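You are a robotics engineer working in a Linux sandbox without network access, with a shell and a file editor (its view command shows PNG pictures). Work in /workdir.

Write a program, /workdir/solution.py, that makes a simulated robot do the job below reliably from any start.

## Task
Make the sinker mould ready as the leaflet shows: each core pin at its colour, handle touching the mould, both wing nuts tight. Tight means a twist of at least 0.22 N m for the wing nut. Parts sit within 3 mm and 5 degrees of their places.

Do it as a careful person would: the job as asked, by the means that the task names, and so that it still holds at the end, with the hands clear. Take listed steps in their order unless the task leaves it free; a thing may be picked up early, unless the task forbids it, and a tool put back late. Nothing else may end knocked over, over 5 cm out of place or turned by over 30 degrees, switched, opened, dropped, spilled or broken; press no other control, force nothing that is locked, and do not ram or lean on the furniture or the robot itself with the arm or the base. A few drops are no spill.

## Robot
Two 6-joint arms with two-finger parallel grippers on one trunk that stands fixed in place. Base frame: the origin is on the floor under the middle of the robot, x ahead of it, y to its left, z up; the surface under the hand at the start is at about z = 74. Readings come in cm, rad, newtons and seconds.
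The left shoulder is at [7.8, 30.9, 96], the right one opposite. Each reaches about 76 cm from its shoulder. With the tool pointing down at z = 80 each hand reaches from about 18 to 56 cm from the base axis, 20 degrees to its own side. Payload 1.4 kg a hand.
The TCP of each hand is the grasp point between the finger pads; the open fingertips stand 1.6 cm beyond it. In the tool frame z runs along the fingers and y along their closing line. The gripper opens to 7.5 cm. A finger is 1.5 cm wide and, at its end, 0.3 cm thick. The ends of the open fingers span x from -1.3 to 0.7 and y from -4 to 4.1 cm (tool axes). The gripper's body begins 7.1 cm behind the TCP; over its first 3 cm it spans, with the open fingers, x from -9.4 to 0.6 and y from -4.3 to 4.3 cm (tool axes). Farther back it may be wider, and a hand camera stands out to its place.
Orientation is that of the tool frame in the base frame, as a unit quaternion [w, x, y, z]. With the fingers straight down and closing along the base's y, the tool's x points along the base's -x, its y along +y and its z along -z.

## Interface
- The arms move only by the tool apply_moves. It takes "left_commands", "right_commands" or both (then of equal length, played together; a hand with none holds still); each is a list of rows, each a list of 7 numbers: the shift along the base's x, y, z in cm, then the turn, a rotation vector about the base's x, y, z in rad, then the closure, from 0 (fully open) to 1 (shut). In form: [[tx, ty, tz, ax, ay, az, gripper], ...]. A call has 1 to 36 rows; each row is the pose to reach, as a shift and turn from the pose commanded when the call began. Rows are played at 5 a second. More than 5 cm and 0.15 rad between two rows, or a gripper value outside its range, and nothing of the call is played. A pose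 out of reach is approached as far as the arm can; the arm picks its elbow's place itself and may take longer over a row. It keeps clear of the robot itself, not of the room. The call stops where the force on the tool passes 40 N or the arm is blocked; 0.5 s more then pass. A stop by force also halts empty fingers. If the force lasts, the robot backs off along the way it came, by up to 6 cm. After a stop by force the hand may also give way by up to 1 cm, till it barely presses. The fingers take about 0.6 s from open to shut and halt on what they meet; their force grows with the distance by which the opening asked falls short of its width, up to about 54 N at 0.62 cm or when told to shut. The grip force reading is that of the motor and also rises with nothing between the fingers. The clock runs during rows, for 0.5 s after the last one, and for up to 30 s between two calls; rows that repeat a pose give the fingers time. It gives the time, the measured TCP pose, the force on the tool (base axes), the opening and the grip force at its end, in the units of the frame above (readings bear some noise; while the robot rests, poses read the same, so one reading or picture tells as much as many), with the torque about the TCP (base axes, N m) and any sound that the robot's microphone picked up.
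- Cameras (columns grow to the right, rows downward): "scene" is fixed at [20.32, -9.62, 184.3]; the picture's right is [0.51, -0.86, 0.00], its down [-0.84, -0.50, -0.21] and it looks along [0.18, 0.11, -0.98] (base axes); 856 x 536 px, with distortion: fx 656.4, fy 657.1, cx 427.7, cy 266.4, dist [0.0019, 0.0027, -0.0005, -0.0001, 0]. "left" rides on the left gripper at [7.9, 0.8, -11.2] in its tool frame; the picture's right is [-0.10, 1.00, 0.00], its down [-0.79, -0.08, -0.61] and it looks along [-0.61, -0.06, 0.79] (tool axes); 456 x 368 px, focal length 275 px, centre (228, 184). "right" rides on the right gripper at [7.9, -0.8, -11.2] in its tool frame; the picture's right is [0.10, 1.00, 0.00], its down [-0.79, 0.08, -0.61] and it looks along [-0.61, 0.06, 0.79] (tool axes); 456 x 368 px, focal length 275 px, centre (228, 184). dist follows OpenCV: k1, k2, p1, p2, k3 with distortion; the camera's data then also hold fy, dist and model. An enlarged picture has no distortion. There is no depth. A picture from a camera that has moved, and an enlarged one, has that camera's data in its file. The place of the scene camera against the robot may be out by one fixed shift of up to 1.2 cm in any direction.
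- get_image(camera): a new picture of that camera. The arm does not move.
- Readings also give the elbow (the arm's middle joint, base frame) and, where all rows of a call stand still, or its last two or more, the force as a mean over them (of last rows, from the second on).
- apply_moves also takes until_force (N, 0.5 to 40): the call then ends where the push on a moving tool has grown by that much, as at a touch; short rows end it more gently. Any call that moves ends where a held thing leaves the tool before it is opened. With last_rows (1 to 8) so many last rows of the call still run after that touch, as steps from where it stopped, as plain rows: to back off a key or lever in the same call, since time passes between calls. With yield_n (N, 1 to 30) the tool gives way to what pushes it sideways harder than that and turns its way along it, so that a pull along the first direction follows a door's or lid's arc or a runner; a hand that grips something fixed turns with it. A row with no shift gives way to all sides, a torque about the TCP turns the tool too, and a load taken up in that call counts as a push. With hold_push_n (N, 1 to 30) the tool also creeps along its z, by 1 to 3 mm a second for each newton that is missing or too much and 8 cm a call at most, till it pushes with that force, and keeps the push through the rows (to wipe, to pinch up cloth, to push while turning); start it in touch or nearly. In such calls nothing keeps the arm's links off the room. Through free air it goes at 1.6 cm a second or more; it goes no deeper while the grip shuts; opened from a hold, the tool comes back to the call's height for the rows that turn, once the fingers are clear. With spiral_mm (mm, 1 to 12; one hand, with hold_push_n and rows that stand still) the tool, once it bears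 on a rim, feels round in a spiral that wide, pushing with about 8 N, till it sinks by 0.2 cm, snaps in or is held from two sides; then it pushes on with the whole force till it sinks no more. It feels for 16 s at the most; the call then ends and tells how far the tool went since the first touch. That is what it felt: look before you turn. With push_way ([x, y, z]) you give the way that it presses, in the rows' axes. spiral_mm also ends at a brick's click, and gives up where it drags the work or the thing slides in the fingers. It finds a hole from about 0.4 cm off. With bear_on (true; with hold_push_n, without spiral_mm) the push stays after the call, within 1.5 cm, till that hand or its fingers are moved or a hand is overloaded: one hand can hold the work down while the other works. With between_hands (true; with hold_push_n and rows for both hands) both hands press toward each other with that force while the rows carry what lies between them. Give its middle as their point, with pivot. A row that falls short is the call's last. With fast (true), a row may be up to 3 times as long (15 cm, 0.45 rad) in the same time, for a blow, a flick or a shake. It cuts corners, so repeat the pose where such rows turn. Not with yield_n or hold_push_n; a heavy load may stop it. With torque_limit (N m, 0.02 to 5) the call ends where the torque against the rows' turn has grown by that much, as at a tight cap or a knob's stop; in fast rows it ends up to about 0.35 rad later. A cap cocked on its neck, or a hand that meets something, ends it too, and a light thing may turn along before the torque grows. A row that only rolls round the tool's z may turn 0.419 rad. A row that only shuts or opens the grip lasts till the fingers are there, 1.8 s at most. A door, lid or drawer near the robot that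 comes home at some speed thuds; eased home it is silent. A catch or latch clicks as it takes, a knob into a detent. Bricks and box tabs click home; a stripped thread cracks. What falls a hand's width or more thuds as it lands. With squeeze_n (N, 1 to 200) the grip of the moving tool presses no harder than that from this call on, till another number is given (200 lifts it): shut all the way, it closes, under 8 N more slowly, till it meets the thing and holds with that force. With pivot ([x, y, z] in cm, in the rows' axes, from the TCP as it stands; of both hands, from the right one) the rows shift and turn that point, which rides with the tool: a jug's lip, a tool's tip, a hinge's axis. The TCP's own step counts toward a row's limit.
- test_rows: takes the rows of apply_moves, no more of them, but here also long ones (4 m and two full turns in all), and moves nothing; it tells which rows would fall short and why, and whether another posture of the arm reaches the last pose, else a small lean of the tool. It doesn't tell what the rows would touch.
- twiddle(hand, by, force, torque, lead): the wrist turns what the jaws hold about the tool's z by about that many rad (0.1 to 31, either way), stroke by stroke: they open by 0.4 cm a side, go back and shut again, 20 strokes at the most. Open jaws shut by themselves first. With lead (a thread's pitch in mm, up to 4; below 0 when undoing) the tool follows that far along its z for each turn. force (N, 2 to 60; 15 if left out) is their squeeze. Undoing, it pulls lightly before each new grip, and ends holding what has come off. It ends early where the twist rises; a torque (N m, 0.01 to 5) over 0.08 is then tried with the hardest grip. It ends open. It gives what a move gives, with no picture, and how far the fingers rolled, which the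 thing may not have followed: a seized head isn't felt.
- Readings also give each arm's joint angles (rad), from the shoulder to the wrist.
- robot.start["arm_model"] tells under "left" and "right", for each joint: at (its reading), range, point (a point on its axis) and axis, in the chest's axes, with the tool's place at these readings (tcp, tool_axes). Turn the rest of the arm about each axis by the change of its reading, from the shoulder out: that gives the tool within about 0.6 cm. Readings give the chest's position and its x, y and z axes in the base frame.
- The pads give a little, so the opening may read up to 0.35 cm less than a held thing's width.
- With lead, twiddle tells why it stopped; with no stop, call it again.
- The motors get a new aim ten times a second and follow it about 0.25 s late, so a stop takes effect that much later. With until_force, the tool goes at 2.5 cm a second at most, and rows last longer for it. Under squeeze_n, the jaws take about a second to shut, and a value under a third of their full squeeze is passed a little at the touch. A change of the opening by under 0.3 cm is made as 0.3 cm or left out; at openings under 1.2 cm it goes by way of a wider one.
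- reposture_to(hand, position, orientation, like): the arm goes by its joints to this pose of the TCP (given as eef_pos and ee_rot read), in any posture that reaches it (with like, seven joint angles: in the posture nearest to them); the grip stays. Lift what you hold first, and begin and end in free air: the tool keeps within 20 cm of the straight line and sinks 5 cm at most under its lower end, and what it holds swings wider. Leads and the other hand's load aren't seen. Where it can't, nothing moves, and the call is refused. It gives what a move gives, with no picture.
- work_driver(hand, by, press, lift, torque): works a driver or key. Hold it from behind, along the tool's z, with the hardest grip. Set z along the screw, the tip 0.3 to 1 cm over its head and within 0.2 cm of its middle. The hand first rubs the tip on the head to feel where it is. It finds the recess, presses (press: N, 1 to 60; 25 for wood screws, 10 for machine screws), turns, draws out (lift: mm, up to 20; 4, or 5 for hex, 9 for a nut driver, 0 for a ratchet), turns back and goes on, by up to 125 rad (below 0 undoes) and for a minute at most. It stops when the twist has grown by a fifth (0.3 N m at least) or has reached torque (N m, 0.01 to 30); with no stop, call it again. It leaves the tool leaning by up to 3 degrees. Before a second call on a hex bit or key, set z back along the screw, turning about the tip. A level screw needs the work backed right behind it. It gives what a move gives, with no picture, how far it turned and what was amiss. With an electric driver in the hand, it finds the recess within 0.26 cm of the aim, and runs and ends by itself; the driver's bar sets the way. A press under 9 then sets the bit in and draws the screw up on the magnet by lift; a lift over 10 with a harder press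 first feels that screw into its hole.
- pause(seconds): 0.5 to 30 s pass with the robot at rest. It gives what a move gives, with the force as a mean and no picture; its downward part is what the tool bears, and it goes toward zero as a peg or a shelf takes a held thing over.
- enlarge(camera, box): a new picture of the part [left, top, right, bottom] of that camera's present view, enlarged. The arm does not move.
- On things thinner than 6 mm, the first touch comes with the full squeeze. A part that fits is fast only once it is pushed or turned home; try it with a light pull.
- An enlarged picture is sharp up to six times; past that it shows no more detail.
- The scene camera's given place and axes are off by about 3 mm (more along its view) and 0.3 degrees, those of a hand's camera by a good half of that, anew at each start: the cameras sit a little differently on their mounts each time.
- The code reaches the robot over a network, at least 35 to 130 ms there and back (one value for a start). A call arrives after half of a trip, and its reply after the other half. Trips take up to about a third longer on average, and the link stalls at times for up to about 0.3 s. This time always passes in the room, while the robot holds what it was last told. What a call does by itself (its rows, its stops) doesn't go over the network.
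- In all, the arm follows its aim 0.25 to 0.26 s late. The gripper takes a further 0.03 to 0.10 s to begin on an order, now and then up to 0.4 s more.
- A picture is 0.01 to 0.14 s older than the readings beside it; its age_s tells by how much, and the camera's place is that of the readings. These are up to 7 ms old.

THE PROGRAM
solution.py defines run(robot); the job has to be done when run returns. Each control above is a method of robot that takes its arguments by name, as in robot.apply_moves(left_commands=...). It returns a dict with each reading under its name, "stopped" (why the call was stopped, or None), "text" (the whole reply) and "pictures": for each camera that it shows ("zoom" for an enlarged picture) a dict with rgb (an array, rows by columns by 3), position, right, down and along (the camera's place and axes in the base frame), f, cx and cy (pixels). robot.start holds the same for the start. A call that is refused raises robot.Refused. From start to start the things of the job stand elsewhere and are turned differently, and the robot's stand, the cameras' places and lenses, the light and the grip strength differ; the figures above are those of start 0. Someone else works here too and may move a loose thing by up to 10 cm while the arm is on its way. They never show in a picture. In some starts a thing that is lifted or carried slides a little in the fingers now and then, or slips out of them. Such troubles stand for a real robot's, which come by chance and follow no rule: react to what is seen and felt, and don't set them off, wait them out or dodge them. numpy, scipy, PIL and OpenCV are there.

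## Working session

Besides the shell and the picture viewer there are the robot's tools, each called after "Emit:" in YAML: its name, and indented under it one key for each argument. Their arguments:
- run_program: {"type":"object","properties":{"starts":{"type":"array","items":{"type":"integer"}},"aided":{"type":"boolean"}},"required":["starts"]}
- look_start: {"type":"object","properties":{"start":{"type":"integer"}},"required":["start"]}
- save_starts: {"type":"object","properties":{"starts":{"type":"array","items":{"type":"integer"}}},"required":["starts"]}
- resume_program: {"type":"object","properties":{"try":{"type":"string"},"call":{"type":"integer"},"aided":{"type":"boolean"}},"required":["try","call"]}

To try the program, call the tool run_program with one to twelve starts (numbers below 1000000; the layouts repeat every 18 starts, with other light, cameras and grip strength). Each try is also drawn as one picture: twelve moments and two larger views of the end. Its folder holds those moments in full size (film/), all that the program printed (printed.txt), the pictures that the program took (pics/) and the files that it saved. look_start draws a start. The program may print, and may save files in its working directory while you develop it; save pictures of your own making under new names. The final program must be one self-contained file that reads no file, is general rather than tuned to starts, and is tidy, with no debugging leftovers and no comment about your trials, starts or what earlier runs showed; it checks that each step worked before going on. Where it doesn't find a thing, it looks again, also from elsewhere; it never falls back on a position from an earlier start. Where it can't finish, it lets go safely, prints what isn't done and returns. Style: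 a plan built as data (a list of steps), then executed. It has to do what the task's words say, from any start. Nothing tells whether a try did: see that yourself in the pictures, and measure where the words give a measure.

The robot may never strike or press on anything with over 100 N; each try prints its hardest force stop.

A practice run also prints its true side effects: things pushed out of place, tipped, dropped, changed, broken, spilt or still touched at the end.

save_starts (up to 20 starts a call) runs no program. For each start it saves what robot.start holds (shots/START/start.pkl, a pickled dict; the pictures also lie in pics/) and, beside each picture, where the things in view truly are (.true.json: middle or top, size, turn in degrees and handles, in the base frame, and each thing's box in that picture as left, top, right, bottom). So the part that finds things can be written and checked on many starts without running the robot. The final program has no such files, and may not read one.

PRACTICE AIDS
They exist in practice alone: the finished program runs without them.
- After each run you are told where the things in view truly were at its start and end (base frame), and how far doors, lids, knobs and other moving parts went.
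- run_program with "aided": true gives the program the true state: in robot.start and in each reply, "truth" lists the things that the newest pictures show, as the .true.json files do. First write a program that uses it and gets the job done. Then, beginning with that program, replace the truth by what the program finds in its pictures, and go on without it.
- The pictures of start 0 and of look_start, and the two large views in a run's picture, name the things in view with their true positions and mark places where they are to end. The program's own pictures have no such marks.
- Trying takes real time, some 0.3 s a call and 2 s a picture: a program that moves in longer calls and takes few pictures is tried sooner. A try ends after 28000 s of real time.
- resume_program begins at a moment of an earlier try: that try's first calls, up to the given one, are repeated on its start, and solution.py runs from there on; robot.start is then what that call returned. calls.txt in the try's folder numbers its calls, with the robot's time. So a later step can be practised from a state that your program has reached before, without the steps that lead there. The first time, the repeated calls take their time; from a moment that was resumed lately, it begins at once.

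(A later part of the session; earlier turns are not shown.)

```bash
cd /workdir/dev; cat p90_hands.py
```

```text
# ---------------------------------------------------------------- picking up and putting down

SLIP = spread_of((0.3, 0.03, 0.3), (1.5, 9, 3))
PRESS = 12.0


class Hands(Bench):
    """Moves parts about."""

    def __init__(self, robot):
        super().__init__(robot)
        self.span, self.wobble = 0.0, None

    def free_spots(self, part):
        """Up to three places on the table with room for the part and the fingers: in the middle and to each side."""
        grid = np.array([(x, y, TABLE) for x in range(28, 44, 2) for y in range(-36, 37, 3)], float)
        room = min(part.shape.radius + 3.5, 9)
        for shape, T in self.obstacles(part):
            grid = grid[shape.distances(T, grid + 0.5 * EZ, room) >= room]
        return [min(grid, key=lambda spot: norm(spot[:2] - (32, y))) for y in (0, 18, -18) if len(grid)]

    def plan_route(self, name, seats):
        """The loose part of this name that is easiest to bring to one of the seats, and its route."""
        arms, best = list(self.arms.values()), (None, None)
        for stops in (0, 1, 2):
            for part in self.loose(name) if best[1] is None or (stops == 1 and best[1].cost > STOP + 2) else []:
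                bound = best[1].cost if best[1] else math.inf
                route = best_route(arms, part.kind, part.T, seats, self.free_spots(part), self.obstacles(part), stops, bound)
                best = (part, route) if route else best
        if best[1] is None:
            raise Trouble('neither arm can bring the %s to its place' % name)
        return best

    def fetch(self, name, seats):
        """Takes up a part of this name so that it can be brought to one of the seats, and gives that move.

        On the way the part may be put on the table, to be stood up or left to the other arm."""
        for _ in range(4):
            if not self.loose(name):
                self.hunt(name, self.last_seen, 1)
            if not self.loose(name):
                raise Trouble('a %s could not be found' % name)
            part, route = self.plan_route(name, seats)
            self.pick(part, route.move)
            if route.stop is None:
                return route.move
            self.set_down(route.move.arm, route.move.goal, route.move.release, route.stop)
        raise Trouble('the %s does not lie as it should' % name)

    def grasp(self, part, move):
        """Shuts the fingers on the part as the move says."""
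        arm, held = move.arm, inv(move.pick) @ part.T
        out = way_out(move.pick)
        clear = (apply(part.T, part.shape.points) @ out).max() - (apply(move.pick, arm.gripper()[0].points) @ out).min() + 0.4
        arm.closure = 1 - move.opening / JAWS
        self.travel(arm, shifted(move.pick, max(HOVER, clear + 1) * out))
        for height, across, along in ((clear, 0.1, 0.3), (0.35, 0.25, 0.2), (0, 0.1, 0.1)):
            self.look(arm)
            if not self.observe(arm, part, 0.9 if height == clear else 0.3):
                self.refind(part)
                raise Trouble('the %s is not where it was' % part.name)
            target = part.T @ inv(held)
            if clearance(target, move.opening, self.obstacles(part)) < -0.25:
                raise Trouble('there is no room for the fingers at the %s' % part.name)
            if height:
                arm.line_to(shifted(target, height * out), 0.8)
            arm.settle(shifted(target, height * out), EZ, across, along, 2.5)
        for height in (0.1, 0.2):  # Fingertips that drag on something come again from above.
            if norm(apply(target, EZ) - apply(arm.tool(), EZ)) > 0.25 + height:
                arm.line_to(shifted(target, 0.7 * out), 0.5, free=False)
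                arm.settle(shifted(target, height * out), EZ, 0.1, 0.1, 2.5)
        if norm(apply(target, EZ) - apply(arm.tool(), EZ)) > 0.6:
            raise Trouble('the fingers cannot get to the %s' % part.name)
        arm.grip(0)
        if not -0.45 < arm.width - move.width < 0.25:
            width = arm.width
            self.let_go(arm, move.opening)
            part.spread = part.spread + spread_of(0.3, 10)
            raise Trouble('the fingers closed to %.1f cm on the %s' % (width, part.name))
        self.holding, self.held, self.span = part, self.gripped(inv(arm.tool()) @ part.T, held), move.width
        self.wobble = spread_of((0.08, 0.03, 0.08), (1, 3, 2))

    def pick(self, part, move):
        arm = move.arm
        self.grasp(part, move)
        if part.name == 'top':
            self.top_is_off()
        arm.payload = part.kind.mass
        arm.line_to(shifted(arm.tool(), HOVER * EZ), 0.7, free=False)
        self.look(arm)
        self.check_hold(arm)

    @staticmethod
    def gripped(before, planned):
        """Where the closing fingers bring a part: it keeps its place along their faces."""
        miss = gap(before, planned)
        return nudge(planned, miss * (1, 0, 1, 0, 1, 0))

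    def check_hold(self, arm):
        """Measures how the part sits in the hand."""
        part, tool = self.holding, arm.tool()
        part.put(part.anchor, tool @ self.held, part.spread)
        if arm.width < 0.4 * self.span:
            raise Trouble('the %s has left the fingers' % part.name)
        view, others = self.close_up(arm, part)[0].moved(arm.eye()), [(shape, inv(tool) @ T) for shape, T in self.in_view(arm, part)]
        firm = sight(view, others, part.shape, self.held, self.wobble + spread_of(0.01, 0.2))
        slid = sight(view, others, part.shape, self.held, self.wobble + SLIP, 0.8)
        seen = slid if slid.quality > firm.quality + 0.08 else firm
        if seen.quality < 0.25:
            raise Trouble('the %s has shifted in the fingers' % part.name)
        sightline = unit(apply(self.held, part.shape.solids[0].middle) - arm.eye()[:3, 3])
        if seen is firm and part.shape.radius < 3:  # The size of a small part tells its distance worse than the grasp did.
            seen = seen._replace(T=shifted(seen.T, sightline * (sightline @ gap(self.held, seen.T)[:3])))
        self.held, self.wobble = seen.T, seen.spread

    def let_go(self, arm, opening):
        """Opens the fingers and draws them off."""
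        if self.holding:
            T = arm.tool() @ self.held
            self.holding.put(self.nearest_fixture(T[:3, 3]), T, spread_of(0.25, 6))
        self.holding, arm.payload = None, 0.0
        arm.aim_here()
        arm.grip(opening)
        arm.line_to(shifted(arm.tool(), HOVER * way_out(arm.tool())), 0.8, free=False)
        arm.resync()

    def set_down(self, arm, goal, opening, stop):
        """Puts the part on the table at a goal frame, and sees whether it comes to lie at the stop."""
        part = self.holding
        self.travel(arm, shifted(goal @ inv(self.held), 2 * EZ))
        self.look(arm)
        self.check_hold(arm)
        target = shifted(goal @ inv(self.held), 0.2 * EZ)
        arm.line_to(shifted(target, 0.2 * EZ), 0.5)
        arm.settle(target, self.held[:3, 3], 0.4, 0.15, 2)
        arm.feel(1.5)
        stop = shifted(stop, ((arm.tool() @ self.held)[:3, 3] - goal[:3, 3]) * (1, 1, 0))
        self.let_go(arm, opening + 0.8)
        part.put(part.anchor, stop, spread_of((0.5, 0.5, 0.1), (3, 3, 12)))
        self.look(arm)
        if not self.observe(arm, part, 1.2):
            self.refind(part)

    def put_aside(self, arm):
        """Gets rid of the part in the hand, on a free piece of the table."""
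        part, kind = self.holding, self.holding.kind
        for rest in kind.rests:
            for spot in sorted(self.free_spots(part), key=lambda spot: norm(spot - shoulder(arm.hand))):
                goals = set_downs(kind, rest, spot, arm.tool() @ self.held, self.held)
                _, goal, opening = placings(arm, self.held, goals, self.span, self.obstacles())
                if goal is not None:
                    return self.set_down(arm, goal, opening, at_rest(kind, rest, goal, spot))
        goal = standing(part.shape, DOWN @ self.held[:3, :3], self.free_spots(part)[0])
        self.set_down(arm, goal, self.span + 1.4, goal)

    def comes_up(self, arm):
        """Lifts the part in the hand, unless it is on a seat or a stud. If it is caught, the hand goes back. Tells whether it came."""
        start, (x, y, z) = arm.tool(), self.placed(arm)[:3, 3]
        axes = [vec(0, 0, 0)] if self.holding.name == 'top' else STUDS.values()
        if self.holding.home or (z < STUD_TOP - 0.2 and any(norm(axis[:2] - (x, y)) < 0.4 for axis in axes)):
            return False
        arm.line_to(shifted(start, HOVER * EZ), 0.5, free=False)
        if arm.tool()[2, 3] > start[2, 3] + 1:
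            return True
        arm.line_to(start, 0.5, free=False)
        return False

    def free_hand(self, arm, patience):
        """Empties the hand: on the table while there is patience and the part comes along, else where it is."""
        if self.holding and arm.width > 0.4 * self.span and patience and self.comes_up(arm):
            arm.resync()
            self.put_aside(arm)
        else:
            self.let_go(arm, max(arm.width + 1.4 * (arm.closure == 1), (1 - arm.closure) * JAWS))

    def recover(self):
        """Brings the hand clear and empty after trouble, and finds the part that it held."""
        part = self.holding
        for patience in (2, 1, 0) if self.active else ():
            with contextlib.suppress(Trouble):
                self.free_hand(self.active, patience)
                break
        if part in self.parts:
            with contextlib.suppress(Trouble):
                self.refind(part)

    # Work at the mould. Frames and points are in the mould's frame here.

    def placed(self, arm):
        """The held part's frame."""
        return inv(self.mould.T) @ arm.tool() @ self.held

    def watch(self, arm, point):
        """Measures the mould round one of its points, and the part in the hand. Tells whether the mould showed."""
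        seen = self.look(arm, (apply(self.mould.T, point), 9))
        self.check_hold(arm)
        return self.mould in seen

    def align(self, arm, goal, point, height, across, turn):
        """Brings the part so high over its goal that lowering the shoulder will land it there.

        point is the point at which that counts most; across (cm) and turn (degrees) are the tolerances."""
        pulses = blind = 0
        for _ in range(5):
            blind = 0 if self.watch(arm, point) else blind + 1
            if blind > 2:
                raise Trouble('the mould is not where it was')
            tip = apply(self.held @ inv(goal), point)
            way = arm.descent(tip)
            target = shifted(self.mould.T @ goal @ inv(self.held), way * height / way[2])
            miss = gap(target, arm.tool())
            if norm(miss[:3]) > 1.1 or miss[2] > 0.5 * height or pulses == 8:
                arm.line_to(shifted(target, 0.4 * EZ), 0.6, free=miss[2] < 0)
            pulses = arm.settle(target, tip, across, 0.16, turn, way)
            if norm(miss[:3]) < 0.4 and not pulses:
                return

    def touched(self, arm, point, sunk):
        """The part has come down on a surface that it seems to be so far under: it must be nearer to the camera."""
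        sightline = unit(apply(inv(arm.tool()) @ self.mould.T, point) - arm.eye()[:3, 3])
        rise = -(arm.tool()[:3, :3] @ sightline)[2]
        self.held = shifted(self.held, sightline * float(np.clip(-sunk * rise / (rise ** 2 + 0.01), -0.5, 0.5)))

    def lower(self, arm, top, bottom):
        """Lets the part come down to a height at which it may touch, and wiggles it on toward a lower one."""
        for force in (2, 3, 4):
            arm.feel(force)
            if self.placed(arm)[2, 3] < top + 0.15:
                break
        start = self.placed(arm)
        for _ in range(4):
            before = self.placed(arm)
            if before[2, 3] < bottom or norm(gap(before, start)[:2]) > 0.35:
                return
            arm.feel(2, 2.5)
            if before[2, 3] - self.placed(arm)[2, 3] < 0.1:
                return

    def engage(self, arm, entry, point, depth, approach):
        """Lowers the part from its entry pose into a hole or over a stud, by depth or more."""
        for attempt in range(10):
            aside = 0.07 * (attempt > 2) * vec(math.cos(2.4 * attempt), math.sin(2.4 * attempt), 0)
            self.align(arm, shifted(entry, aside), point + aside, *approach)
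            with contextlib.suppress(Stopped):
                self.lower(arm, entry[2, 3], entry[2, 3] - depth)
            self.watch(arm, point)
            miss = apply(self.placed(arm) @ inv(entry), point) - point
            sunk = entry[2, 3] - self.placed(arm)[2, 3]
            if sunk > depth - 0.15 and norm(miss[:2]) < 0.45:
                return
            if norm(miss[:2]) < 0.45:
                self.touched(arm, point, sunk)
            else:
                arm.line_to(shifted(arm.tool(), (max(sunk, 0) + 0.8) * EZ), 0.6, free=False)
        raise Trouble('the %s would not go on' % self.holding.name)

    def sink(self, arm, goal):
        """Lowers the top on its studs till it is at its goal or goes no farther, bearing it rearward past the pins' handles."""
        for _ in range(8):
            left = self.placed(arm)[2, 3] - goal[2, 3]
            if left < 0.15:
                return
            arm.line_to(self.mould.T @ shifted(goal, vec(0, 0.5, max(0.0, left - 0.7))) @ inv(self.held), 0.2, free=False)
            if self.placed(arm)[2, 3] - goal[2, 3] > left - 0.15:
                arm.push(self.mould.T[:3, :3] @ vec(0, 4, -1))
                arm.feel(3, 2)
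                if self.placed(arm)[2, 3] - goal[2, 3] > left - 0.15:
                    return

    def press(self, point):
        """Presses down on a point of the top with the shut fingertips; at the front also rearward, off the pins' handles."""
        at = apply(self.mould.T, point)
        options = [(arm, tool_for(at, spin[:3, 1], rad(lean), 0)) for arm in self.arms.values() for spin in SPINS for lean in range(0, 47, 9)]
        cost, arm, T = min(((strain(arm, T) + (arm is not self.active) + abs(inverse(arm.hand, T)[0][5]), arm, T) for arm, T in options
                            if clearance(shifted(T, 0.6 * EZ), 0, self.obstacles()) > 0.3), key=lambda option: option[0])
        if cost == math.inf:
            raise Trouble('neither arm can press there')
        arm.closure = 1.0
        self.travel(arm, shifted(T, 2.5 * EZ))
        self.look(arm)
        arm.line_to(shifted(T, apply(self.mould.T, point) - at + 0.5 * EZ), 0.5)
        with contextlib.suppress(Stopped):
            arm.feel(PRESS / 3)
            arm.push(self.mould.T[:3, :3] @ vec(0, max(0.0, -2.5 * point[1]), -PRESS))
            arm.rock(self.mould.T[:3, 0] * PRESS / 2)
        arm.aim_here()
        arm.line_to(shifted(arm.tool(), HOVER * EZ), 0.8, free=False)
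        arm.resync()
        return arm
```

```bash
cd /workdir/dev; cat p95_job.py xi.py xr.py; cat S L
```

```text
# ---------------------------------------------------------------- the job

# A step: the part that it is about, if any, that part's seat in the mould's frame, the method that gets it there,
# and the titles of the earlier steps whose parts it covers.
Step = namedtuple('Step', 'title part seat method covers', defaults=[()])

# How a part goes in: the heights over its seat at which it enters, is surely in, and may be let go;
# then the height from which it is lowered, and the tolerances there across (cm) and in its turn (degrees).
Entry = namedtuple('Entry', 'meets caught releases approach')
ENTRIES = {'dowel': Entry(1.6, 0.95, [0.8], (0.35, 0.05, 1.5)),
           'top': Entry(STUD_TOP, STUD_TOP - 0.8, [0.2, 0.7, 1.2, 1.8, 2.4], (0.5, 0.06, (1, 1, 0.3))),
           'washer': Entry(1.9, 1.25, [1.0], (0.35, 0.06, 2)),
           'nut': Entry(0.8, 0.2, [0.0], (0.35, 0.06, 2))}
GONE = np.full(6, 99.0)


class Job(Slider):
    """Carries out steps, and keeps track of which of them hold."""

    def __init__(self, robot):
        super().__init__(robot)
        self.plan, self.done = [], {}

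    # The methods of the steps.

    def draw_mould(self, step):
        """Slides the mould to where the arms work well, as far as the table before it is free."""
        way = min(self.lanes(self.mould, self.mould.T[0, 3] - HANDY).values())
        if way > 2.5:
            self.slide_to(self.mould, self.mould.T @ frame(-way * EY), self.pull)
        self.done[step.title] = self.mould

    def draw_board(self, step):
        """Slides the clamp board nearer while the top lies on it beyond the arms' reach."""
        board = self.clamp_board
        for top in 2 * self.loose('top'):
            if self.rides_on(top, board) and not self.hold_for(top, top.T, top.T):
                for thing, way in self.lanes(board, 6).items():
                    if way < 6 and thing in self.parts:
                        self.move_aside(thing)
                self.slide_to(board, board.T @ frame(-min(self.lanes(board, 6).values()) * EY), self.pull)
        self.done[step.title] = board

    def put_back(self, step, fixture):
        if not self.slide_to(fixture, self.origins[fixture.name] @ frame(-1.5 * EY), self.shove):
            raise Trouble('the %s would not slide back' % fixture.name)
        self.done[step.title] = fixture

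    def return_mould(self, step):
        self.put_back(step, self.mould)

    def return_board(self, step):
        self.put_back(step, self.clamp_board)

    def hold_for(self, part, pose, goal, firm=False):
        """A move that grips a part in a pose and lets go of it at a goal, or None."""
        return best_move(list(self.arms.values()), part.kind, pose, lambda held: [(goal, 0)], self.obstacles(part), firm=firm)

    def bring(self, step, rises):
        """Takes up the step's part. Gives the arm, the seat as the part is turned, and the height and opening at which to let go."""
        alike = SPINS if step.part == 'nut' else KINDS[step.part].alike
        move = self.fetch(step.part, [(self.mould.T @ shifted(step.seat, rise * EZ) @ turn, rise - rises[0]) for rise in rises for turn in alike])
        goal = inv(self.mould.T) @ move.goal
        return move.arm, frame(step.seat[:3, 3], goal), goal[2, 3] - step.seat[2, 3], move.release

    def hover(self, arm, goal):
        self.travel(arm, self.mould.T @ goal @ inv(self.held))

    def put_on(self, step):
        """Lets a part down into its hole or over its studs."""
        entry = ENTRIES[step.part]
        arm, seat, rise, opening = self.bring(step, entry.releases)
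        self.hover(arm, shifted(seat, (entry.meets + 2.5) * EZ))
        point = seat[:3, 3] * (1, 1, 0) + EZ * (0 if step.part == 'dowel' else STUD_TOP)
        self.engage(arm, shifted(seat, entry.meets * EZ), point, entry.meets - entry.caught, entry.approach)
        if step.part == 'top':
            self.sink(arm, shifted(seat, rise * EZ))
        if step.part == 'nut':
            seat = flat(*seat[:3, 3], yaw_of(self.placed(arm)))
        self.leave(arm, step, seat, opening)

    def lay_in(self, step):
        """Lays a pin in its groove and slides it in."""
        arm, seat, _, opening = self.bring(step, [0.0])
        self.hover(arm, shifted(seat, 2.5 * EZ))
        for _ in range(4):
            self.align(arm, shifted(seat, -0.4 * EY), seat[:3, 3] * (1, 0, 0), 0.45, 0.05, (2, 2, 0.6))
            arm.feel(2)
            arm.feel(1.5, 1.5)
            self.watch(arm, seat[:3, 3])
            miss = gap(self.placed(arm), seat)
            if abs(miss[0]) < 0.15 and miss[2] < 0.25:
                self.slide_in(arm, seat)
                return self.leave(arm, step, seat, opening)
        raise Trouble('the %s would not lie in its groove' % step.part)

    def slide_in(self, arm, seat):
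        """Pushes the pin in the hand along its groove till its handle touches the mould."""
        for force in (3, 4, 6):
            arm.push(self.mould.T[:3, :3] @ vec(0, force, -1))
            self.watch(arm, seat[:3, 3])
            if self.placed(arm)[1, 3] > seat[1, 3] - 0.1:
                return

    def tighten(self, step):
        nut = self.done[step.covers[-1]]
        self.screw_down(nut, self.mould.T @ step.seat)
        self.done[step.title] = nut

    def leave(self, arm, step, seat, opening):
        """Lets go of the step's part on its seat."""
        part = self.holding
        self.let_go(arm, opening)
        part.put(self.mould, self.mould.T @ seat, spread_of(0.03, 0.5))
        part.home, self.done[step.title] = True, part

    # Checks and repairs.

    def miss(self, arm, part):
        """How far a part is off its seat, as a nudge in the mould's axes, seen from where the arm last looked.

        It is GONE if the part does not show where it should, and None if too little of that place shows."""
        view, others = self.close_up(arm, part)
        if part.name == 'dowel' and any(other.name == 'top' for other in self.done.values()):
            end = apply(part.T, [0.25 * spin[:3, 0] + 1.4 * EZ * np.sign(part.T[2, 2]) for spin in SPINS])
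            if not view.inside(view.project(end)).all() or arm.gripper()[0].blocks(arm.tool(), view.camera[:3, 3], end, 0.2).any():
                return None
            return np.zeros(6) if paint_at(view, end) else GONE
        if len(edges(view, part.shape, part.T, others)) < (350 if part.name == 'top' else 45):
            return None
        if part.name == 'nut':
            return np.zeros(6) if self.read_nut(arm, part) and part.local[2, 3] < STUD_TOP - 0.5 else GONE
        leeway = spread_of((0.04, 0.4, 0.08) if part.kind.name == 'pin' else (0.04, 0.04, 0.4), 4, self.mould.T)
        spread = leeway + self.mould.doubt(arm, part.middle())
        seen = max((sight(view, others, part.shape, part.T, spread, reach) for reach in (0, 0.6)), key=lambda s: s.quality * s.count)
        return turned_by(self.mould.T).T @ gap(seen.T, part.T) if seen.quality > (0.45 if part.name == 'washer' else 0.6) else GONE

    def inspect(self, part):
        """The part's miss, looked at again from other sides while it seems to be off its seat."""
        misses = []
        for bearing in (None, 0, 30, -30):
            if bearing is not None:
                self.go_and_see(part.middle(), 30 if part.name == 'top' else 20, bearing)
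            miss = self.miss(self.active, part) if self.active else None
            if miss is not None:
                if seated(part, miss):
                    return miss
                misses.append(miss)
        return min(misses, key=norm, default=np.zeros(6))

    def ease_down(self, arm, seat):
        """Levels the top in the hand over the pins' handles, and lowers it."""
        arm.payload = KINDS['top'].mass
        for _ in range(2):
            arm.line_to(self.mould.T @ shifted(seat, vec(0, 0.2, 1.3)) @ inv(self.held), 0.25, free=False)
            self.watch(arm, seat[:3, 3])
        self.sink(arm, shifted(seat, 0.2 * EZ))

    def regrip(self, part, miss, rise, method):
        """Grips a part that is off its seat, and brings it to so high over that by a method. Tells whether an arm could."""
        seat, pose = part.local, nudge(part.T, turned_by(self.mould.T) @ miss)
        move = self.hold_for(part, pose, shifted(part.T, rise * EZ), firm=True)
        if move:
            part.put(self.mould, pose, spread_of((0.04, 0.15, 0.08), 1, self.mould.T))
            try:
                self.grasp(part, move)
                method(move.arm, seat)
                self.let_go(move.arm, move.release)
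            except Trouble:
                self.recover()
            part.put(self.mould, self.mould.T @ seat, spread_of(0.03, 0.5))
            self.look(move.arm)
        return move is not None

    def mend(self, part, miss, attempt):
        """Brings a pin or the top home if it is just short of its seat. Tells whether that was tried."""
        if part.name == 'top' and norm(miss[:2]) < 0.4 and miss[2] < 2:
            if attempt > 1 or not self.regrip(part, miss, 0.2, self.ease_down):
                self.look(self.press(vec(np.clip(-300 * miss[4], -6, 6), np.clip(30 * miss[3], -1.7, 1.7), TOP_THICK)))
            return True
        short = part.kind.name == 'pin' and max(abs(miss[0]), abs(miss[2])) < 0.2 and abs(miss[1]) < 1.5
        return short and self.regrip(part, miss * (0, 1, 0, 0, 0, 0), 0, self.slide_in)

    def sits(self, part):
        """Whether the part is on its seat, after some mending if it needs that and is not clamped."""
        miss = self.inspect(part)
        for attempt in range(0 if any(step.method is Job.tighten and step.title in self.done for step in self.plan) else 5):
            if not seated(part, miss) and self.mend(part, miss, attempt):
                miss = self.inspect(part)
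        return seated(part, miss / 2)

    def review(self, titles):
        """Makes sure that the parts of these steps are on their seats, and finds those that are not."""
        astray = []
        if self.active and titles:
            self.look(self.active)
        for part, title in {self.done[title]: title for title in titles}.items():
            if not self.sits(part):
                self.undo(part)
                self.refind(part)
                astray.append(title)
        if astray:
            raise Trouble('not as it should be: ' + '; '.join(astray))

    def undo(self, part):
        """Counts the steps about this part as not done."""
        self.done = {title: other for title, other in self.done.items() if other is not part}
        part.home, self.mould.closed = False, self.mould.closed and part.name != 'top'

    def move_aside(self, part):
        """Moves a part to a free piece of the table. Tells whether an arm could."""
        kind, arms = part.kind, list(self.arms.values())
        for rest, spot in itertools.product(kind.rests, self.free_spots(part)):
            move = best_move(arms, kind, part.T, functools.partial(set_downs, kind, rest, spot, part.T), self.obstacles(part))
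            if move:
                self.undo(part)
                self.pick(part, move)
                self.set_down(move.arm, move.goal, move.release, at_rest(kind, rest, move.goal, spot))
                return True
        return False

    def uncover(self, step):
        """Takes off what has been put over a step's seat."""
        for later in reversed(self.plan):
            if later.title in self.done and step.title in later.covers:
                part = self.done[later.title]
                if part.name == 'nut' and part.local[2, 3] < 2.3:
                    raise Trouble('the nut over it is screwed on')
                self.uncover(later)
                if not self.move_aside(part):
                    raise Trouble('the %s over it cannot be taken off' % part.name)

    def clear_mould(self, step):
        """Takes off what has fallen on the mould, unless it is the very part that the step needs."""
        over = apply(self.mould.T, [(x, y, z) for x in range(-12, 13) for y in range(-4, 3) for z in (0.5, 1.9)])
        for part in [part for part in self.parts if not part.home]:
            if self.loose(step.part) != [part] and part.shape.distances(part.T, over).min() < 0.4:
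                self.move_aside(part)

    # The run.

    def carry_out(self, plan):
        """Does the first step that does not hold, till all do or one keeps failing. One that fits no part is then passed over."""
        self.plan, troubles = plan, Counter()
        while True:
            step = next((step for step in plan if step.title not in self.done and (step.part or troubles[step.title] < 2)), None)
            try:
                if step is None:
                    return self.review([step.title for step in plan if step.part not in (None, 'dowel')])
                if troubles[step.title] in (2, 4):
                    self.check_fixtures(self.fixtures)
                self.clear_mould(step)
                self.uncover(step)
                self.review(step.covers)
                step.method(self, step)
                self.review([step.title, *step.covers] if step.part else [])
                self.mould.closed |= step.part == 'top'
            except Trouble as trouble:
                title = step.title if step else 'last look'
                print('%s: %s' % (title, trouble))
                troubles[title] += 1
                self.recover()
                if troubles[title] > 6:
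                    return


def seated(part, miss):
    if part.kind.name == 'pin':
        return miss[1] > -0.14 and norm(miss[:3]) < 0.22 and norm(miss[[3, 5]]) < rad(2.5)
    shift, tilt = {'top': (0.14, 2), 'washer': (0.4, 12)}.get(part.name, (0.2, 4))
    return norm(miss[:3]) < shift and norm(miss[3:5]) < rad(tilt)


def make_plan(colours):
    """The leaflet's steps, for the colours of the labels from left to right."""
    dowels = [Step(side + ' dowel in its hole', 'dowel', frame(HOLES[side] - 0.2 * EZ), Job.put_on) for side in SIDE]
    pins = [Step('%s pin in groove %d' % (colour, i + 1), colour + ' pin', frame((GROOVES[i], -2.8, 0), turn_between(EZ, EY)), Job.lay_in)
            for i, colour in enumerate(colours)]
    top = [Step('top on the mould', 'top', frame(), Job.put_on, [step.title for step in dowels + pins])]
    washers = [Step(side + ' washer on its stud', 'washer', frame(STUDS[side] + 1.6 * EZ), Job.put_on, [top[0].title])
               for side in SIDE]
    nuts = [Step(side + ' nut on its stud', 'nut', frame(STUDS[side] + 2.5 * EZ), Job.put_on, [washer.title])
            for side, washer in zip(SIDE, washers)]
    tight = [Step(side + ' nut tight', 'nut', frame(STUDS[side] + 1.8 * EZ), Job.tighten, [*nut.covers, nut.title])
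             for side, nut in zip(SIDE, nuts)]
    near = [Step('mould within reach for the ' + parts, None, None, Job.draw_mould) for parts in ('dowels', 'pins')]
    return [near[0], *dowels, near[1], *pins,
            Step('top within reach', None, None, Job.draw_board), *top, Step('clamp board in its place', None, None, Job.return_board),
            *washers, *nuts, *tight, Step('mould in its place', None, None, Job.return_mould)]


def run(robot):
    job, plan = Job(robot), None
    for _ in range(2):
        try:
            plan = plan or make_plan(job.take_stock())
        except Trouble as trouble:
            print('looking over the bench: %s' % trouble)
            job.recover()
    if plan:
        job.carry_out(plan)
    for arm in job.arms.values():
        with contextlib.suppress(Trouble):
            job.park(arm)
    undone = [step.title for step in plan if step.title not in job.done] if plan else ['the whole job']
    print('Not done: ' + '; '.join(undone) if undone else 'The mould is ready.')
# fault injection: lets parts fall on the way
_hover,INJ=Job.hover,{}
def hover(s,arm,goal):
    if not INJ:
        R=np.random.default_rng(int(abs(sum(s.robot.start['left_eef_pos']))*1000+abs(sum(s.robot.start['right_force']))*1e5));INJ['R']=R
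        for k,n in(('dowel',2),('pin',6),('washer',2),('nut',2)):INJ[k]=int(R.integers(n)) if R.random()<0.75 else 99
        INJ['top']=0 if R.random()<0.25 else 99
        if s.robot.start['time_s']>0:INJ.update({k:99 for k in INJ if k!='R'})
        log('INJECT',{k:v for k,v in INJ.items() if k!='R' and v<99})
    k=s.holding.kind.name;INJ[k]-=1
    if INJ[k]==-1:
        a,b=s.raised(arm,arm.tool()),s.raised(arm,s.mould.T@goal@inv(s.held));t=INJ['R'].uniform(-0.25,0.95)
        if t>0:arm.swing_to(a,nudge(a,gap(b,a)*t))
        arm.grip(arm.width+1.5);arm.play([arm.aim]*2);arm.grip(0);log('DROPPED',s.holding.name,round(t,2),arm.tool()[:3,3],apply(inv(s.mould.T),arm.tool()[:3,3]));save(s,'dropped')
        raise Stopped('the held thing left the tool')
    _hover(s,arm,goal)
Job.hover=hover
exec(open('/workdir/dev/common.py').read())
print=log
def trace(cls,name,after=lambda s,r,*a:'',before=None):
    f=getattr(cls,name)
    def g(s,*a,**k):
        if before:log('>',name,before(s,*a))
        t=time.process_time()
        try:r=f(s,*a,**k)
        except Trouble as e:log('X',name,repr(e));raise
        log('<',name,after(s,r,*a),'cpu %.0f'%(time.process_time()-t) if time.process_time()-t>3 else '');return r
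    setattr(cls,name,g)
def key(p):return p.name.split()[0]
def held(s,arm):return f"{where(s,arm)} {[t for t in tru(key(s.holding)) if norm(vec(*t[0])-s.placed(arm)[:3,3])<3.5]}" if s.holding else ''
def pose(p):return p and f'{p.name} {p.middle().round(1)} tilt {deg(tilt_of(p.T)):.0f} yaw {deg(yaw_of(p.T)):.0f}'
trace(Job,'plan_route',lambda s,r,*a:f'{pose(r[0])} {mv(r[1].move)} goal lean {deg(tilt_of(r[1].move.goal@inv(r[0].T)@r[1].move.pick@FLIP)):.0f} stop {None if r[1].stop is None else r[1].stop[:3,3]}')
trace(Job,'pick',lambda s,r,p,m:f'w {m.arm.width} held {s.held[:3,3]} vs plan {gap(s.held,inv(m.pick)@STATE["pT"])}',lambda s,p,m:STATE.update(pT=p.T) or '')
trace(Job,'align',lambda s,r,arm,*a:held(s,arm))
trace(Job,'touched',lambda s,r,arm,pt,sunk:f'sunk {sunk:.2f} '+held(s,arm))
trace(Job,'engage',lambda s,r,arm,*a:held(s,arm))
trace(Job,'sink',lambda s,r,arm,*a:held(s,arm))
trace(Job,'set_down',lambda s,r,*a:[pose(p) for p in s.parts if not p.home and p.middle()[0]<45 and p.middle()[2]<75.6 and abs(p.middle()[1])<28])
trace(Job,'press',lambda s,r,*a:tru('top'))
trace(Job,'miss',lambda s,r,arm,p:f'{p.name} {None if r is None else "GONE" if r is GONE else str(r[:3])+str(np.degrees(r[3:]).round(1))} {[t for t in tru(key(p)) if norm(vec(*t[0])-p.local[:3,3])<2.2]}')
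trace(Job,'take_hold',lambda s,r,w,n,e:f'{w.arm.hand} {deg(r):.0f} deg lean {deg(tilt_of(w.arm.tool()@FLIP)):.0f} w {w.arm.width} z {n.local[2,3]:.2f} yaw {deg(yaw_of(n.local))%180:.0f} {[t for t in tru("nut") if t[0][0]*n.local[0,3]>0]}')
trace(Job,'turn_nut',lambda s,r,a,*x:f'{r} T {a.torque} {tru("nut") if r else ""}')
trace(Job,'take_stock',lambda s,r:f'{r}\n   '+'\n   '.join(pose(p) for p in s.parts if 'pin' not in p.name))
trace(Job,'drag',lambda s,r,arm,f,pt,way,play:f'{arm.hand} {f.name} {pt} {way} play {play:.1f} lean {deg(tilt_of(arm.tool()@FLIP)):.0f} -> {f.T[:2,3]} {deg(yaw_of(f.T)):.0f} F {arm.force}')
trace(Job,'find_leaflet',lambda s,r:f'{apply(inv(s.mould.T),s.leaflet[:3,3])} {deg(yaw_of(inv(s.mould.T)@s.leaflet)):.0f}')
trace(Job,'check_fixtures',lambda s,r,F:f'{F[0].T[:2,3]} {deg(yaw_of(F[0].T)):.1f} {[(t["centre"],t["yaw"]) for t in STATE["truth"] if F[0].name in t["name"] and "top" not in t["name"]]}')
for n in('comes_up','recover','put_aside','mend','locate','move_aside','refind'):
    if hasattr(Job,n):trace(Job,n,lambda s,r,*a:r)
_unc=Job.clear_mould
def uncover(s,step):
    if not s.holding:save(s,'before '+step.title)
    return _unc(s,step)
Job.clear_mould=uncover
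_run,_Job,_stock=run,Job,Job.take_stock
def take_stock(s):
    if not getattr(s,'colours',None):s.colours=_stock(s)
    return s.colours
Job.take_stock=take_stock
def run(robot):
    global Job
    hook(robot)
    if robot.start['time_s']>0:
        B=load(robot,_Job,'/workdir/runs/'+open('/workdir/dev/resume.txt').read().strip())
        class M(type):
            def __call__(c,r):return B
        Job=M('Job',(_Job,),{})
    try:_run(robot)
    except Exception:builtins.print(traceback.format_exc()[-300:]);log(traceback.format_exc())
    finish();LOG.flush()
    L=open('log.txt').read().split('\n');builtins.print('\n'.join([l[:150] for l in L if '] X ' in l][:0]+[l[:150] for l in L[-2:]]))
trace(Job,'regrip',lambda s,r,p,*a:f'{p.name} {r} {tru(key(p))}')
_settle=Arm.settle
def settle(s,T,point=(0,0,0),*a,**k):
    r=_settle(s,T,point,*a,**k)
    if r==8:log('UNSETTLED',sys._getframe(1).f_code.co_name,apply(T,point)-apply(s.tool(),point),a[:2])
    return r
import sys
Arm.settle=settle
#!/usr/bin/env python
"S run: one line a step, with the troubles"
import sys,glob,re
for d in sorted(glob.glob(f'/workdir/runs/{sys.argv[1]}*')):
    out=[];last=None;cnt={}
    def flush():
        if cnt:out.append('('+','.join(f'{k}{v}' for k,v in cnt.items())+')');cnt.clear()
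    for l in open(d+'/log.txt'):
        m=re.match(r'\[(\d+) (\d+)s\] (.*)',l)
        if not m:
            if 'Error' in l:out.append('\n  '+l.strip())
            continue
        n,t,x=m.groups()
        x=re.sub(r'stops so far: \d+, the hardest at \d+ N( / )?','',x)
        if re.match(r'  ! \w+ *$',x):continue
        if 'out of reach' in x:cnt['oor']=cnt.get('oor',0)+1;continue
        if x.startswith('CHECKPOINT'):
            flush();w=x.split()[2:];out.append(f"{n}:{w[-1] if 'groove' in x else w[0][0]+w[1][0]+('T' if 'tight' in x else '')}")
        elif x.startswith('< '):
            k=x.split()[1]
            if k in('touched','set_down','press','regrip','take_hold','drag','check_fixtures','put_aside'):cnt[k[:5]]=cnt.get(k[:5],0)+1
        elif x.startswith('recognise'):cnt['rec']=cnt.get('rec',0)+1
        elif x.startswith('SURPRISE'):cnt['SURP']=cnt.get('SURP',0)+1
        elif x.startswith('  !'):
            if 'torque' in x:cnt['tq']=cnt.get('tq',0)+1
            else:flush();out.append(f'\n  {n} {x[4:110]}\n  ')
        elif not x.startswith(('  ','>','X ')):flush();out.append(f'\n  {n} {x[:140]}\n  ')
    flush();print('==',d.split('/')[-1],f'{n} calls {t}s\n  '+re.sub(r'\n\s*\n','\n',' '.join(out)).rstrip()[:2200])
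#!/bin/bash
# L run-number [from-call] [to-call] [filter]: condensed log
f=$(ls -d /workdir/runs/$1 /workdir/runs/$1* 2>/dev/null | head -1)/log.txt
awk -v a=${2:-0} -v b=${3:-99999} '{if(match($0,/^\[[0-9]+/))n=substr($0,2,RLENGTH-1)+0; if(n>=a&&n<=b)print}' $f | grep -v -E "stops so far: [0-9]+, the hardest at [0-9]+ N *$" | grep -v -E "${4:-  (fix|sight)|> pick}" | cut -c1-${W:-190} | head -${N:-70}
```

```bash
cd /workdir/dev; cat p60_find.py; cat common.py
```

```text
# ---------------------------------------------------------------- finding things

TABLE_COLOUR, WOOD, STEEL, SLATE, PAPER = (110, 75, 55), (195, 160, 105), (150, 150, 150), (55, 62, 68), (220, 215, 200)
TINTS = {'red': unit((2, -1, -1)), 'yellow': unit((5, 2, -7)), 'blue': unit((-5, -1, 6))}


def patch(x, y, z, colour, step=1.6):
    xs, ys = (np.linspace(a, b, max(1, round((b - a) / step))) for a, b in (x, y))
    return [(a, b, z, *colour) for a in xs for b in ys]


def surround(x, y, z):
    """Table top round a rectangle."""
    return sum((patch(a, b, z, TABLE_COLOUR) for a, b in ((x, (y[0], y[0])), (x, (y[1], y[1])), ((x[0], x[0]), y), ((x[1], x[1]), y))), [])


def rim(x, y, z, colour):
    return [(*p[:3], *colour) for p in surround(x, y, z)]


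SKETCHES = {
    'mould': patch((-11.5, 11.5), (-1.8, 1.8), 0, STEEL) + patch((-13, 13), (-5, -5), -2, SLATE) + surround((-15.5, 15.5), (-9.5, 6.5), -3)
    + patch((-13, -10), (-7, -6), -2.2, SLATE, 0.7) + patch((10, 13), (-7, -6), -2.2, SLATE, 0.7),
    'pin board': rim((-11, 11), (-8.5, 8.5), BOARD, WOOD) + patch((-9, 9), (4.5, 5), BOARD, WOOD) + surround((-13.3, 13.3), (-11, 11.5), 0),
    'clamp board': patch((-12.5, 12.5), (-7.5, -1), BOARD, WOOD, 2.2) + patch((-11.8, 11.8), (2.7, 6.3), 3.6, STEEL)
    + surround((-15, 15), (-10, 12), 0),
    'bare board': rim((-12.5, 12.5), (-7.5, 7.5), BOARD, WOOD) + patch((-9, 9), (-2, 0), BOARD, WOOD) + surround((-15, 15), (-10, 10.5), 0),
    'leaflet': [(x, *(up * SHEET)[1:], *(PAPER if abs(x) < 21 and up > 0 else TABLE_COLOUR))
                for up in (-1.5, 1.5, 4) for x in (*range(-20, 21, 4), -22.5, 22.5, -24, 24)],
    'top': patch((-11.8, 11.8), (-1.8, 1.8), TOP_THICK, STEEL) + surround((-14.5, 14.5), (-4.8, 4.8), TOP_THICK)}


def tone(rgb):
    """Brightness and two hues, on scales that the light does not change."""
    r, g, b = np.moveaxis(np.log(np.asarray(rgb, np.float32) + 12), -1, 0)
    return np.stack([0.5 * g, b - r, g - r], -1)


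def sketch_search(view, hidden, sketch, z, allowed, swing=40):
    """The score and the likeliest place of a large thing, by a sketch of its colours.

    allowed(x, y) tells where it may be, and it is turned from square by up to swing degrees."""
    sketch, step = np.array(sketch, float), 0.8
    want, layers, margin = tone(sketch[:, 3:]), {}, int(np.hypot(*sketch.T[:2]).max() / step) + 2
    xs, ys = (np.arange(a - margin * step, b + margin * step, step) for a, b in ((19, 88), (-65, 65)))
    want -= want.mean(0)
    for level in np.unique(sketch[:, 2]):
        u = view.project(np.stack(np.broadcast_arrays(xs[:, None], ys, z + level), -1))
        shown = view.inside(u) * (cv2.remap(hidden, u.astype(np.float32), None, cv2.INTER_NEAREST) == 0)
        seen = tone(cv2.blur(view.sample(u)[..., :3], (2, 2))) * shown[..., None]
        layers[level] = np.dstack([seen, (seen ** 2).sum(-1), shown]).astype(np.float32)
    found, room = [], allowed(xs[margin:-margin, None], ys[margin:-margin])
    for yaw in np.radians(np.arange(-swing, swing + 1, 4) - 90):
        cells = np.round(apply(flat(0, 0, 0, yaw), sketch[:, :3])[:, :2] / step).astype(int) + margin
        total = both = 0
        for (i, j), level, colour in zip(cells, sketch[:, 2], want):
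            part = layers[level][i:len(xs) - 2 * margin + i, j:len(ys) - 2 * margin + j]
            total, both = total + part, both + np.dstack([part[..., :3] @ colour, part[..., 4:] * colour])
        n = np.maximum(total[..., 4], 1)
        together = both[..., 0] - (total[..., :3] * both[..., 1:]).sum(-1) / n
        score = (2 * together - 0.6 * (total[..., 3] - (total[..., :3] ** 2).sum(-1) / n)) / (want ** 2).sum()
        i, j = np.unravel_index(np.where(room, score, -9).argmax(), score.shape)
        found.append((float(score[i, j]), flat(xs[i + margin], ys[j + margin], z, yaw)))
    return max(found, key=lambda f: f[0])


def silhouette(view, shape, T, scale=1.0):
    """A mask of where the shape shows."""
    mask = np.zeros((view.size[::-1] * scale).astype(int), np.uint8)
    for solid in shape.solids:
        X = apply(inv(view.camera) @ T, solid.points)
        u = np.clip(view.centre + view.f * X[:, :2] / np.maximum(X[:, 2:], 0.3), -1e4, 1e4)
        cv2.fillConvexPoly(mask, cv2.convexHull(np.int32((u * scale - 0.5) * 8)), 1, cv2.LINE_8, 3)
    return mask


class Fixture:
    """Something that stands flat on the table, and whose place is part of the belief."""

    def __init__(self, belief, name, shape, z):
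        self.belief, self.name, self.shape, self.sketch, self.z = belief, name, shape, SKETCHES[name], z
        self.found = self.closed = False
        self.place = belief.add(np.zeros(3), [20, 20, 0.5])

    @property
    def T(self):
        x, y, yaw = self.belief.x[self.place]
        return flat(x, y, self.z, yaw)

    def forget(self, T, sigma=vec(10, 10, 0.3)):
        """Starts afresh from a rough place."""
        self.belief.fade(self.place, 0, sigma)
        self.belief.x[self.place] = T[0, 3], T[1, 3], yaw_of(T)

    def appearance(self, arm, assumed):
        """Where it should appear to the arm's camera, if that is drawn at an assumed frame; and its slope."""
        camera, A = arm.camera_slope()
        T, shift = self.T, assumed @ inv(camera)
        A = -carried(T[:3, 3] - camera[:3, 3]) @ A
        A[[0, 1, 5], range(self.place.start, self.place.stop)] = 1
        return shift @ T, turned_by(shift) @ A

    def doubt(self, arm, point):
        """How unsure the camera's pose against this fixture is, as the spread of a thing at a point."""
        T, A = self.appearance(arm, arm.camera())
        A = carried(point - T[:3, 3]) @ A
        return A @ self.belief.P @ A.T + spread_of(0.04, 0.2)

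    def measure(self, arm, views, others):
        """The best fit in pictures that the arm took from where it is, or None. The search widens while the fit is poor."""
        camera = arm.camera()
        views = [view.moved(camera) for view in views]
        T, A = self.appearance(arm, camera)
        spread = A @ self.belief.P @ A.T + spread_of(0.03, 0.1)
        shape, others = (CLOSED_MOULD, [other for other in others if other[0] is not TOP]) if self.closed else (self.shape, others)
        E = edges(views[0], shape, T, others)
        if len(E) < 40:
            return None

        def search(reach, turn, spread):
            start = slide(views[0], shape, T @ flat(0, 0, 0, rad(turn)), reach, others, max(1.0, reach / 16))[0]
            start = fit(views[:1], shape, T, spread, others, (8, 6, 4, 3), start).T
            return fit(views, shape, T, spread, others, (4, 3, 2), start)

        J = motion(views[0], T, E)
        doubt = math.sqrt(((J @ spread) * J).sum(1).mean())
        best = fit(views, shape, T, spread, others, (4, 3, 2)) if doubt < 2 else None
        if best is None or best.quality < 0.7:
            second = search(np.clip(3 * doubt, 8, 24), 0, spread + spread_of(0.1, 0.2))
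            best = second if best is None or second.quality > best.quality + 0.03 else best
        if (doubt > 4 or best.quality < 0.65) and len(E) > 120:
            wide = [search(reach, turn, spread + spread_of(2, 3)) for reach in (24, 64) for turn in (0, 5, -5)]
            best = max([best] + [f for f in wide if f.quality > 0.85], key=lambda f: f.count * f.quality)
        return best if best.quality > (0.8 if doubt > 4 else 0.55) else None

    def accept(self, arm, fitted):
        """Takes a fit into the belief, which gives way if the fit is far from all that it held likely."""
        camera = arm.camera()
        T, A = self.appearance(arm, camera)
        miss, spread = gap(fitted.T, T), A @ self.belief.P @ A.T + spread_of(0.12, 0.4)
        if miss @ np.linalg.solve(np.eye(6) + fitted.information @ spread, fitted.information @ miss) > 30:
            self.belief.loosen(arm.offset, rad(1.5))
            self.belief.loosen(self.place, vec(norm(miss[:3]), norm(miss[:3]), norm(miss[3:])))
        self.belief.update(lambda: self.appearance(arm, camera), fitted)
        self.found = True


def spots(view, hidden, look):
    """Small patches of a look, as (strength, pixel)."""
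    feature = np.clip(view.feature(look) + 60, 0, 255)
    feature = cv2.GaussianBlur(feature, (0, 0), 1.2) - np.maximum(cv2.medianBlur(feature.astype(np.uint8), 31), 60)
    peaks = np.argwhere((feature >= cv2.dilate(feature, np.ones((13, 13)))) & (feature > 24) & (hidden == 0))
    return [(float(feature[i, j]), vec(j + 0.5, i + 0.5)) for i, j in peaks]


def rings(view, hidden):
    """Grey rings of a washer's size, as (strength, pixel)."""
    found, step, margin = [], 0.18, 8
    for z in (TABLE + 1.2, TABLE + 4.2):
        pixels = view.project(np.stack(np.broadcast_arrays(np.arange(20, 82, step)[:, None], np.arange(-70, 70, step), z), -1))
        shown = view.inside(pixels) & (cv2.remap(hidden, pixels.astype(np.float32), None, cv2.INTER_NEAREST) == 0)
        colours = tone(view.sample(pixels)[..., :3])
        slopes, score = np.gradient(colours, axis=(0, 1)), 0
        for angle in np.arange(16) * math.pi / 8:
            c, s = math.cos(angle), math.sin(angle)
            across, along = (np.linalg.norm(slopes[0] * a + slopes[1] * b, axis=-1) for a, b in ((c, s), (-s, c)))
            edge = np.clip((across - along) / 0.03, -0.5, 1) * shown
            for r, layer in ((1.08, edge), (0.44, 0.5 * edge), (0.76, np.clip(2 * colours[..., 1] + 0.4, -1, 0))):
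                score = score + np.roll(layer, (-round(c * r / step), -round(s * r / step)), (0, 1)) / 16
        peaks = np.argwhere((score >= cv2.dilate(score, np.ones((2 * margin, 2 * margin)))) & (score > 0.7))
        found += [(float(score[i, j]) ** 6, pixels[i, j]) for i, j in peaks]
    return found


def stripes(view, hidden, z):
    """Frames in which the top may lie at about a height, going by the orange streaks that show."""
    feature = np.clip(view.feature(ORANGE) + 60, 0, 255).astype(np.uint8)
    streaks = (feature > cv2.medianBlur(feature, 25) + 18.0) & (hidden == 0)
    count, labels, stats, _ = cv2.connectedComponentsWithStats(streaks.astype(np.uint8))
    found = []
    for label in (i for i in range(1, count) if norm(stats[i, 2:4]) > 40):
        P = view.on_level(np.argwhere(labels == label)[:, ::-1] + 0.5, z + 0.9)[:, :2]
        _, spans, (along, _) = np.linalg.svd(P - P.mean(0), full_matrices=False)
        along = along * np.sign(np.cross(np.r_[along, 0], np.r_[P.mean(0) - view.camera[:2, 3], 0])[2])
        ends = np.sort((P - P.mean(0)) @ along)[[0, -1]]
        if 7 < ends[1] - ends[0] < 24 and spans[0] > 8 * spans[1]:
            start = flat(*P.mean(0), z, math.atan2(along[1], along[0]))
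            found += [start @ frame((x, 2.8, 0)) for x in {round(x) for x in (ends[0] + 9, ends[1] - 9)}]
    return found


def match(view, hidden, shape, look, poses, reach):
    """(score, pose) for each pose, shifted across the view by up to reach cm to where the shape suits best."""
    eye = view.camera[:3, 3]
    depth = float((poses[0][:3, 3] - eye) @ view.camera[:3, 2])
    if look is ANY:
        return [slide(view, shape, T, reach * view.f / depth, step=2.0)[::-1] for T in poses]
    scale = min(1.0, 9 * depth / view.f)
    pad = int(9 * reach)
    feature = view.feature(look)
    feature = cv2.resize((feature - np.median(feature)) * (hidden == 0), tuple((view.size * scale).astype(int)), interpolation=cv2.INTER_AREA)
    feature = np.pad(np.clip(feature, 0, 0.6 * feature.max()), pad)
    ranked = []
    for T in poses:
        mask = silhouette(view, shape, T, scale)
        if mask.any():
            x, y, w, h = cv2.boundingRect(cv2.dilate(mask, np.ones((9, 9))))
            window = feature[y:y + h + 2 * pad, x:x + w + 2 * pad]
            covered = cv2.matchTemplate(window, mask[y:y + h, x:x + w].astype(np.float32), cv2.TM_CCORR)
            _, score, _, (i, j) = cv2.minMaxLoc(covered)
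            shift = view.camera[:3, :2] @ vec(i - pad, j - pad) * depth / view.f / scale
            ranked.append((score / math.sqrt(mask.sum()), frame(T[:3, 3] + shift, T)))
    return sorted(ranked, key=lambda r: -r[0])


def paint_at(view, points, least=0.2):
    """The colour at these points, whatever black or white is mixed in; None if it is less than so strong."""
    pixels = view.project(points)
    shown = view.inside(pixels)
    colour = shown @ view.sample(pixels[None])[0, :, :3]
    name = max(TINTS, key=lambda name: TINTS[name] @ colour)
    return name if shown.mean() > 0.35 and TINTS[name] @ colour > least * colour.mean() else None
import pickle,time,traceback
np.set_printoptions(precision=2,suppress=True,linewidth=170)
exec(open('/workdir/dev/dbg.py').read())
def stock(B,right=True):
    for a in B.arms.values(): a.resync();B.park(a)
    for h,F in(('right',(B.mould,B.clamp_board)),('left',(B.pin_board,))):
        a=B.arms[h];P=B.survey(a,SURVEY)
        for f in F:
            ok=B.locate(f,a,P);log(f.name,ok,f.T[:2,3],round(deg(yaw_of(f.T)),1));B.calibrate(a,f)
        if h=='right': B.labels=B.read_labels();B.stock_clamps()
        else: B.calibrate(a,B.mould);B.stock_pins()
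    B.hunt('dowel',2,B.pin_board.T[:3,3]);B.hunt('nut',2,B.clamp_board.T[:3,3])
    for p in B.parts:log(p.name,p.middle().round(1),round(deg(tilt_of(p.T))),round(deg(yaw_of(p.T))))
class Pk(pickle.Pickler):
    def persistent_id(s,o):
        if o is STATE.get('robot'):return 'robot'
        return CONST.get(id(o))
def consts():
    c={'MOULD':MOULD,'PB':PIN_BOARD,'CB':CLAMP_BOARD}
    for k,v in KINDS.items():c['k'+k]=v;c['s'+k]=v.shape
    return c
CONST={id(v):k for k,v in consts().items()}
def save(B,tag=''):
    STATE['robot']=B.robot;V=[(a,a.__dict__.pop('wide',0),a.__dict__.pop('views',0),a.__dict__.pop('reply')) for a in B.arms.values()]
    Pk(open(f"ck{STATE['calls']}.pkl",'wb')).dump((B.__dict__|{'arms':{h:a.__dict__ for h,a in B.arms.items()}},B.active and B.active.hand) if 0 else plain(B));log('CHECKPOINT',tag)
    for a,w,v,r in V:a.wide,a.views,a.reply=w,v,r
def plain(B):
    fx=list(B.fixtures)
    return dict(x=B.belief.x,P=B.belief.P,arms={h:{k:v for k,v in a.__dict__.items() if k not in('robot','belief')} for h,a in B.arms.items()},
      parts=[dict(p.__dict__,anchor=fx.index(p.anchor)) for p in B.parts],active=B.active and B.active.hand,holding=B.holding and B.parts.index(B.holding),
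      rest={k:v for k,v in B.__dict__.items() if k not in('robot','belief','arms','mould','pin_board','clamp_board','fixtures','parts','active','holding','done','plan')},calls=STATE['calls'],done={t:B.parts.index(p) if p in B.parts else -1 for t,p in getattr(B,'done',{}).items()})
def load(robot,cls,f):
    class U(pickle.Unpickler):
        def persistent_load(s,k):return consts()[k]
    d=U(open(f,'rb')).load();st=robot.start;robot.start=pickle.load(open('/workdir/shots/0/start.pkl','rb'));B=cls(robot);robot.start=st
    B.belief.x,B.belief.P=d['x'],d['P'];STATE['calls']=d['calls']
    for h,a in B.arms.items():a.__dict__.update(d['arms'][h])
    for f in B.fixtures:f.found=True
    for q in d['parts']:
        p=Part.__new__(Part);p.__dict__.update(q);p.anchor=B.fixtures[q['anchor']];B.parts.append(p)
    B.active=B.arms.get(d['active']);B.holding=None if d['holding'] is None else B.parts[d['holding']];B.__dict__.update(d['rest']);B.done={t:B.parts[i] if i>=0 else B.mould for t,i in d.get('done',{}).items()}
    if 'origin' in B.__dict__:
        B.origins={f.name:f.T for f in B.fixtures}|{'mould':B.origin};B.leaflet=B.origin@frame((0,17,-3))
    if any(p.name=='top' and norm(gap(p.T,B.clamp_board.T@TOP_REST)[:3])>2 for p in B.parts):B.top_is_off()
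    B.mould.closed=any(p.name=='top' for p in B.done.values())
    return B
def tru(name,B=None,near=None):
    "true centre in the true mould frame"
    if not STATE['truth0']:return ''
    tr=STATE['truth'];m=([t for t in tr if t['name']=='sinker mould'] or [STATE['mould']])[0];M=flat(*m['centre'][:2],77,rad(m['yaw']))@frame((0,2.1,0))
    return [(apply(inv(M),t['centre']).round(2).tolist(),t['tilt'],round(t['yaw']-m['yaw'])) for t in tr if name in t['name'] and norm(apply(inv(M),t['centre']))<16]
def mv(m): return m and f'{m.arm.hand} cost {m.cost:.1f} lean {deg(tilt_of(m.pick@FLIP)):.0f} w {m.width:.1f} open {m.opening:.1f} rel {m.release:.1f} goal lean {deg(tilt_of(m.goal@inv(inv(m.pick)@m.part)@FLIP)) if 0 else 0}'
def where(B,a): 
    T=inv(B.mould.T)@a.tool()@B.held;return f'{T[:3,3]} z-axis {T[:3,2]} F {a.force}'
```

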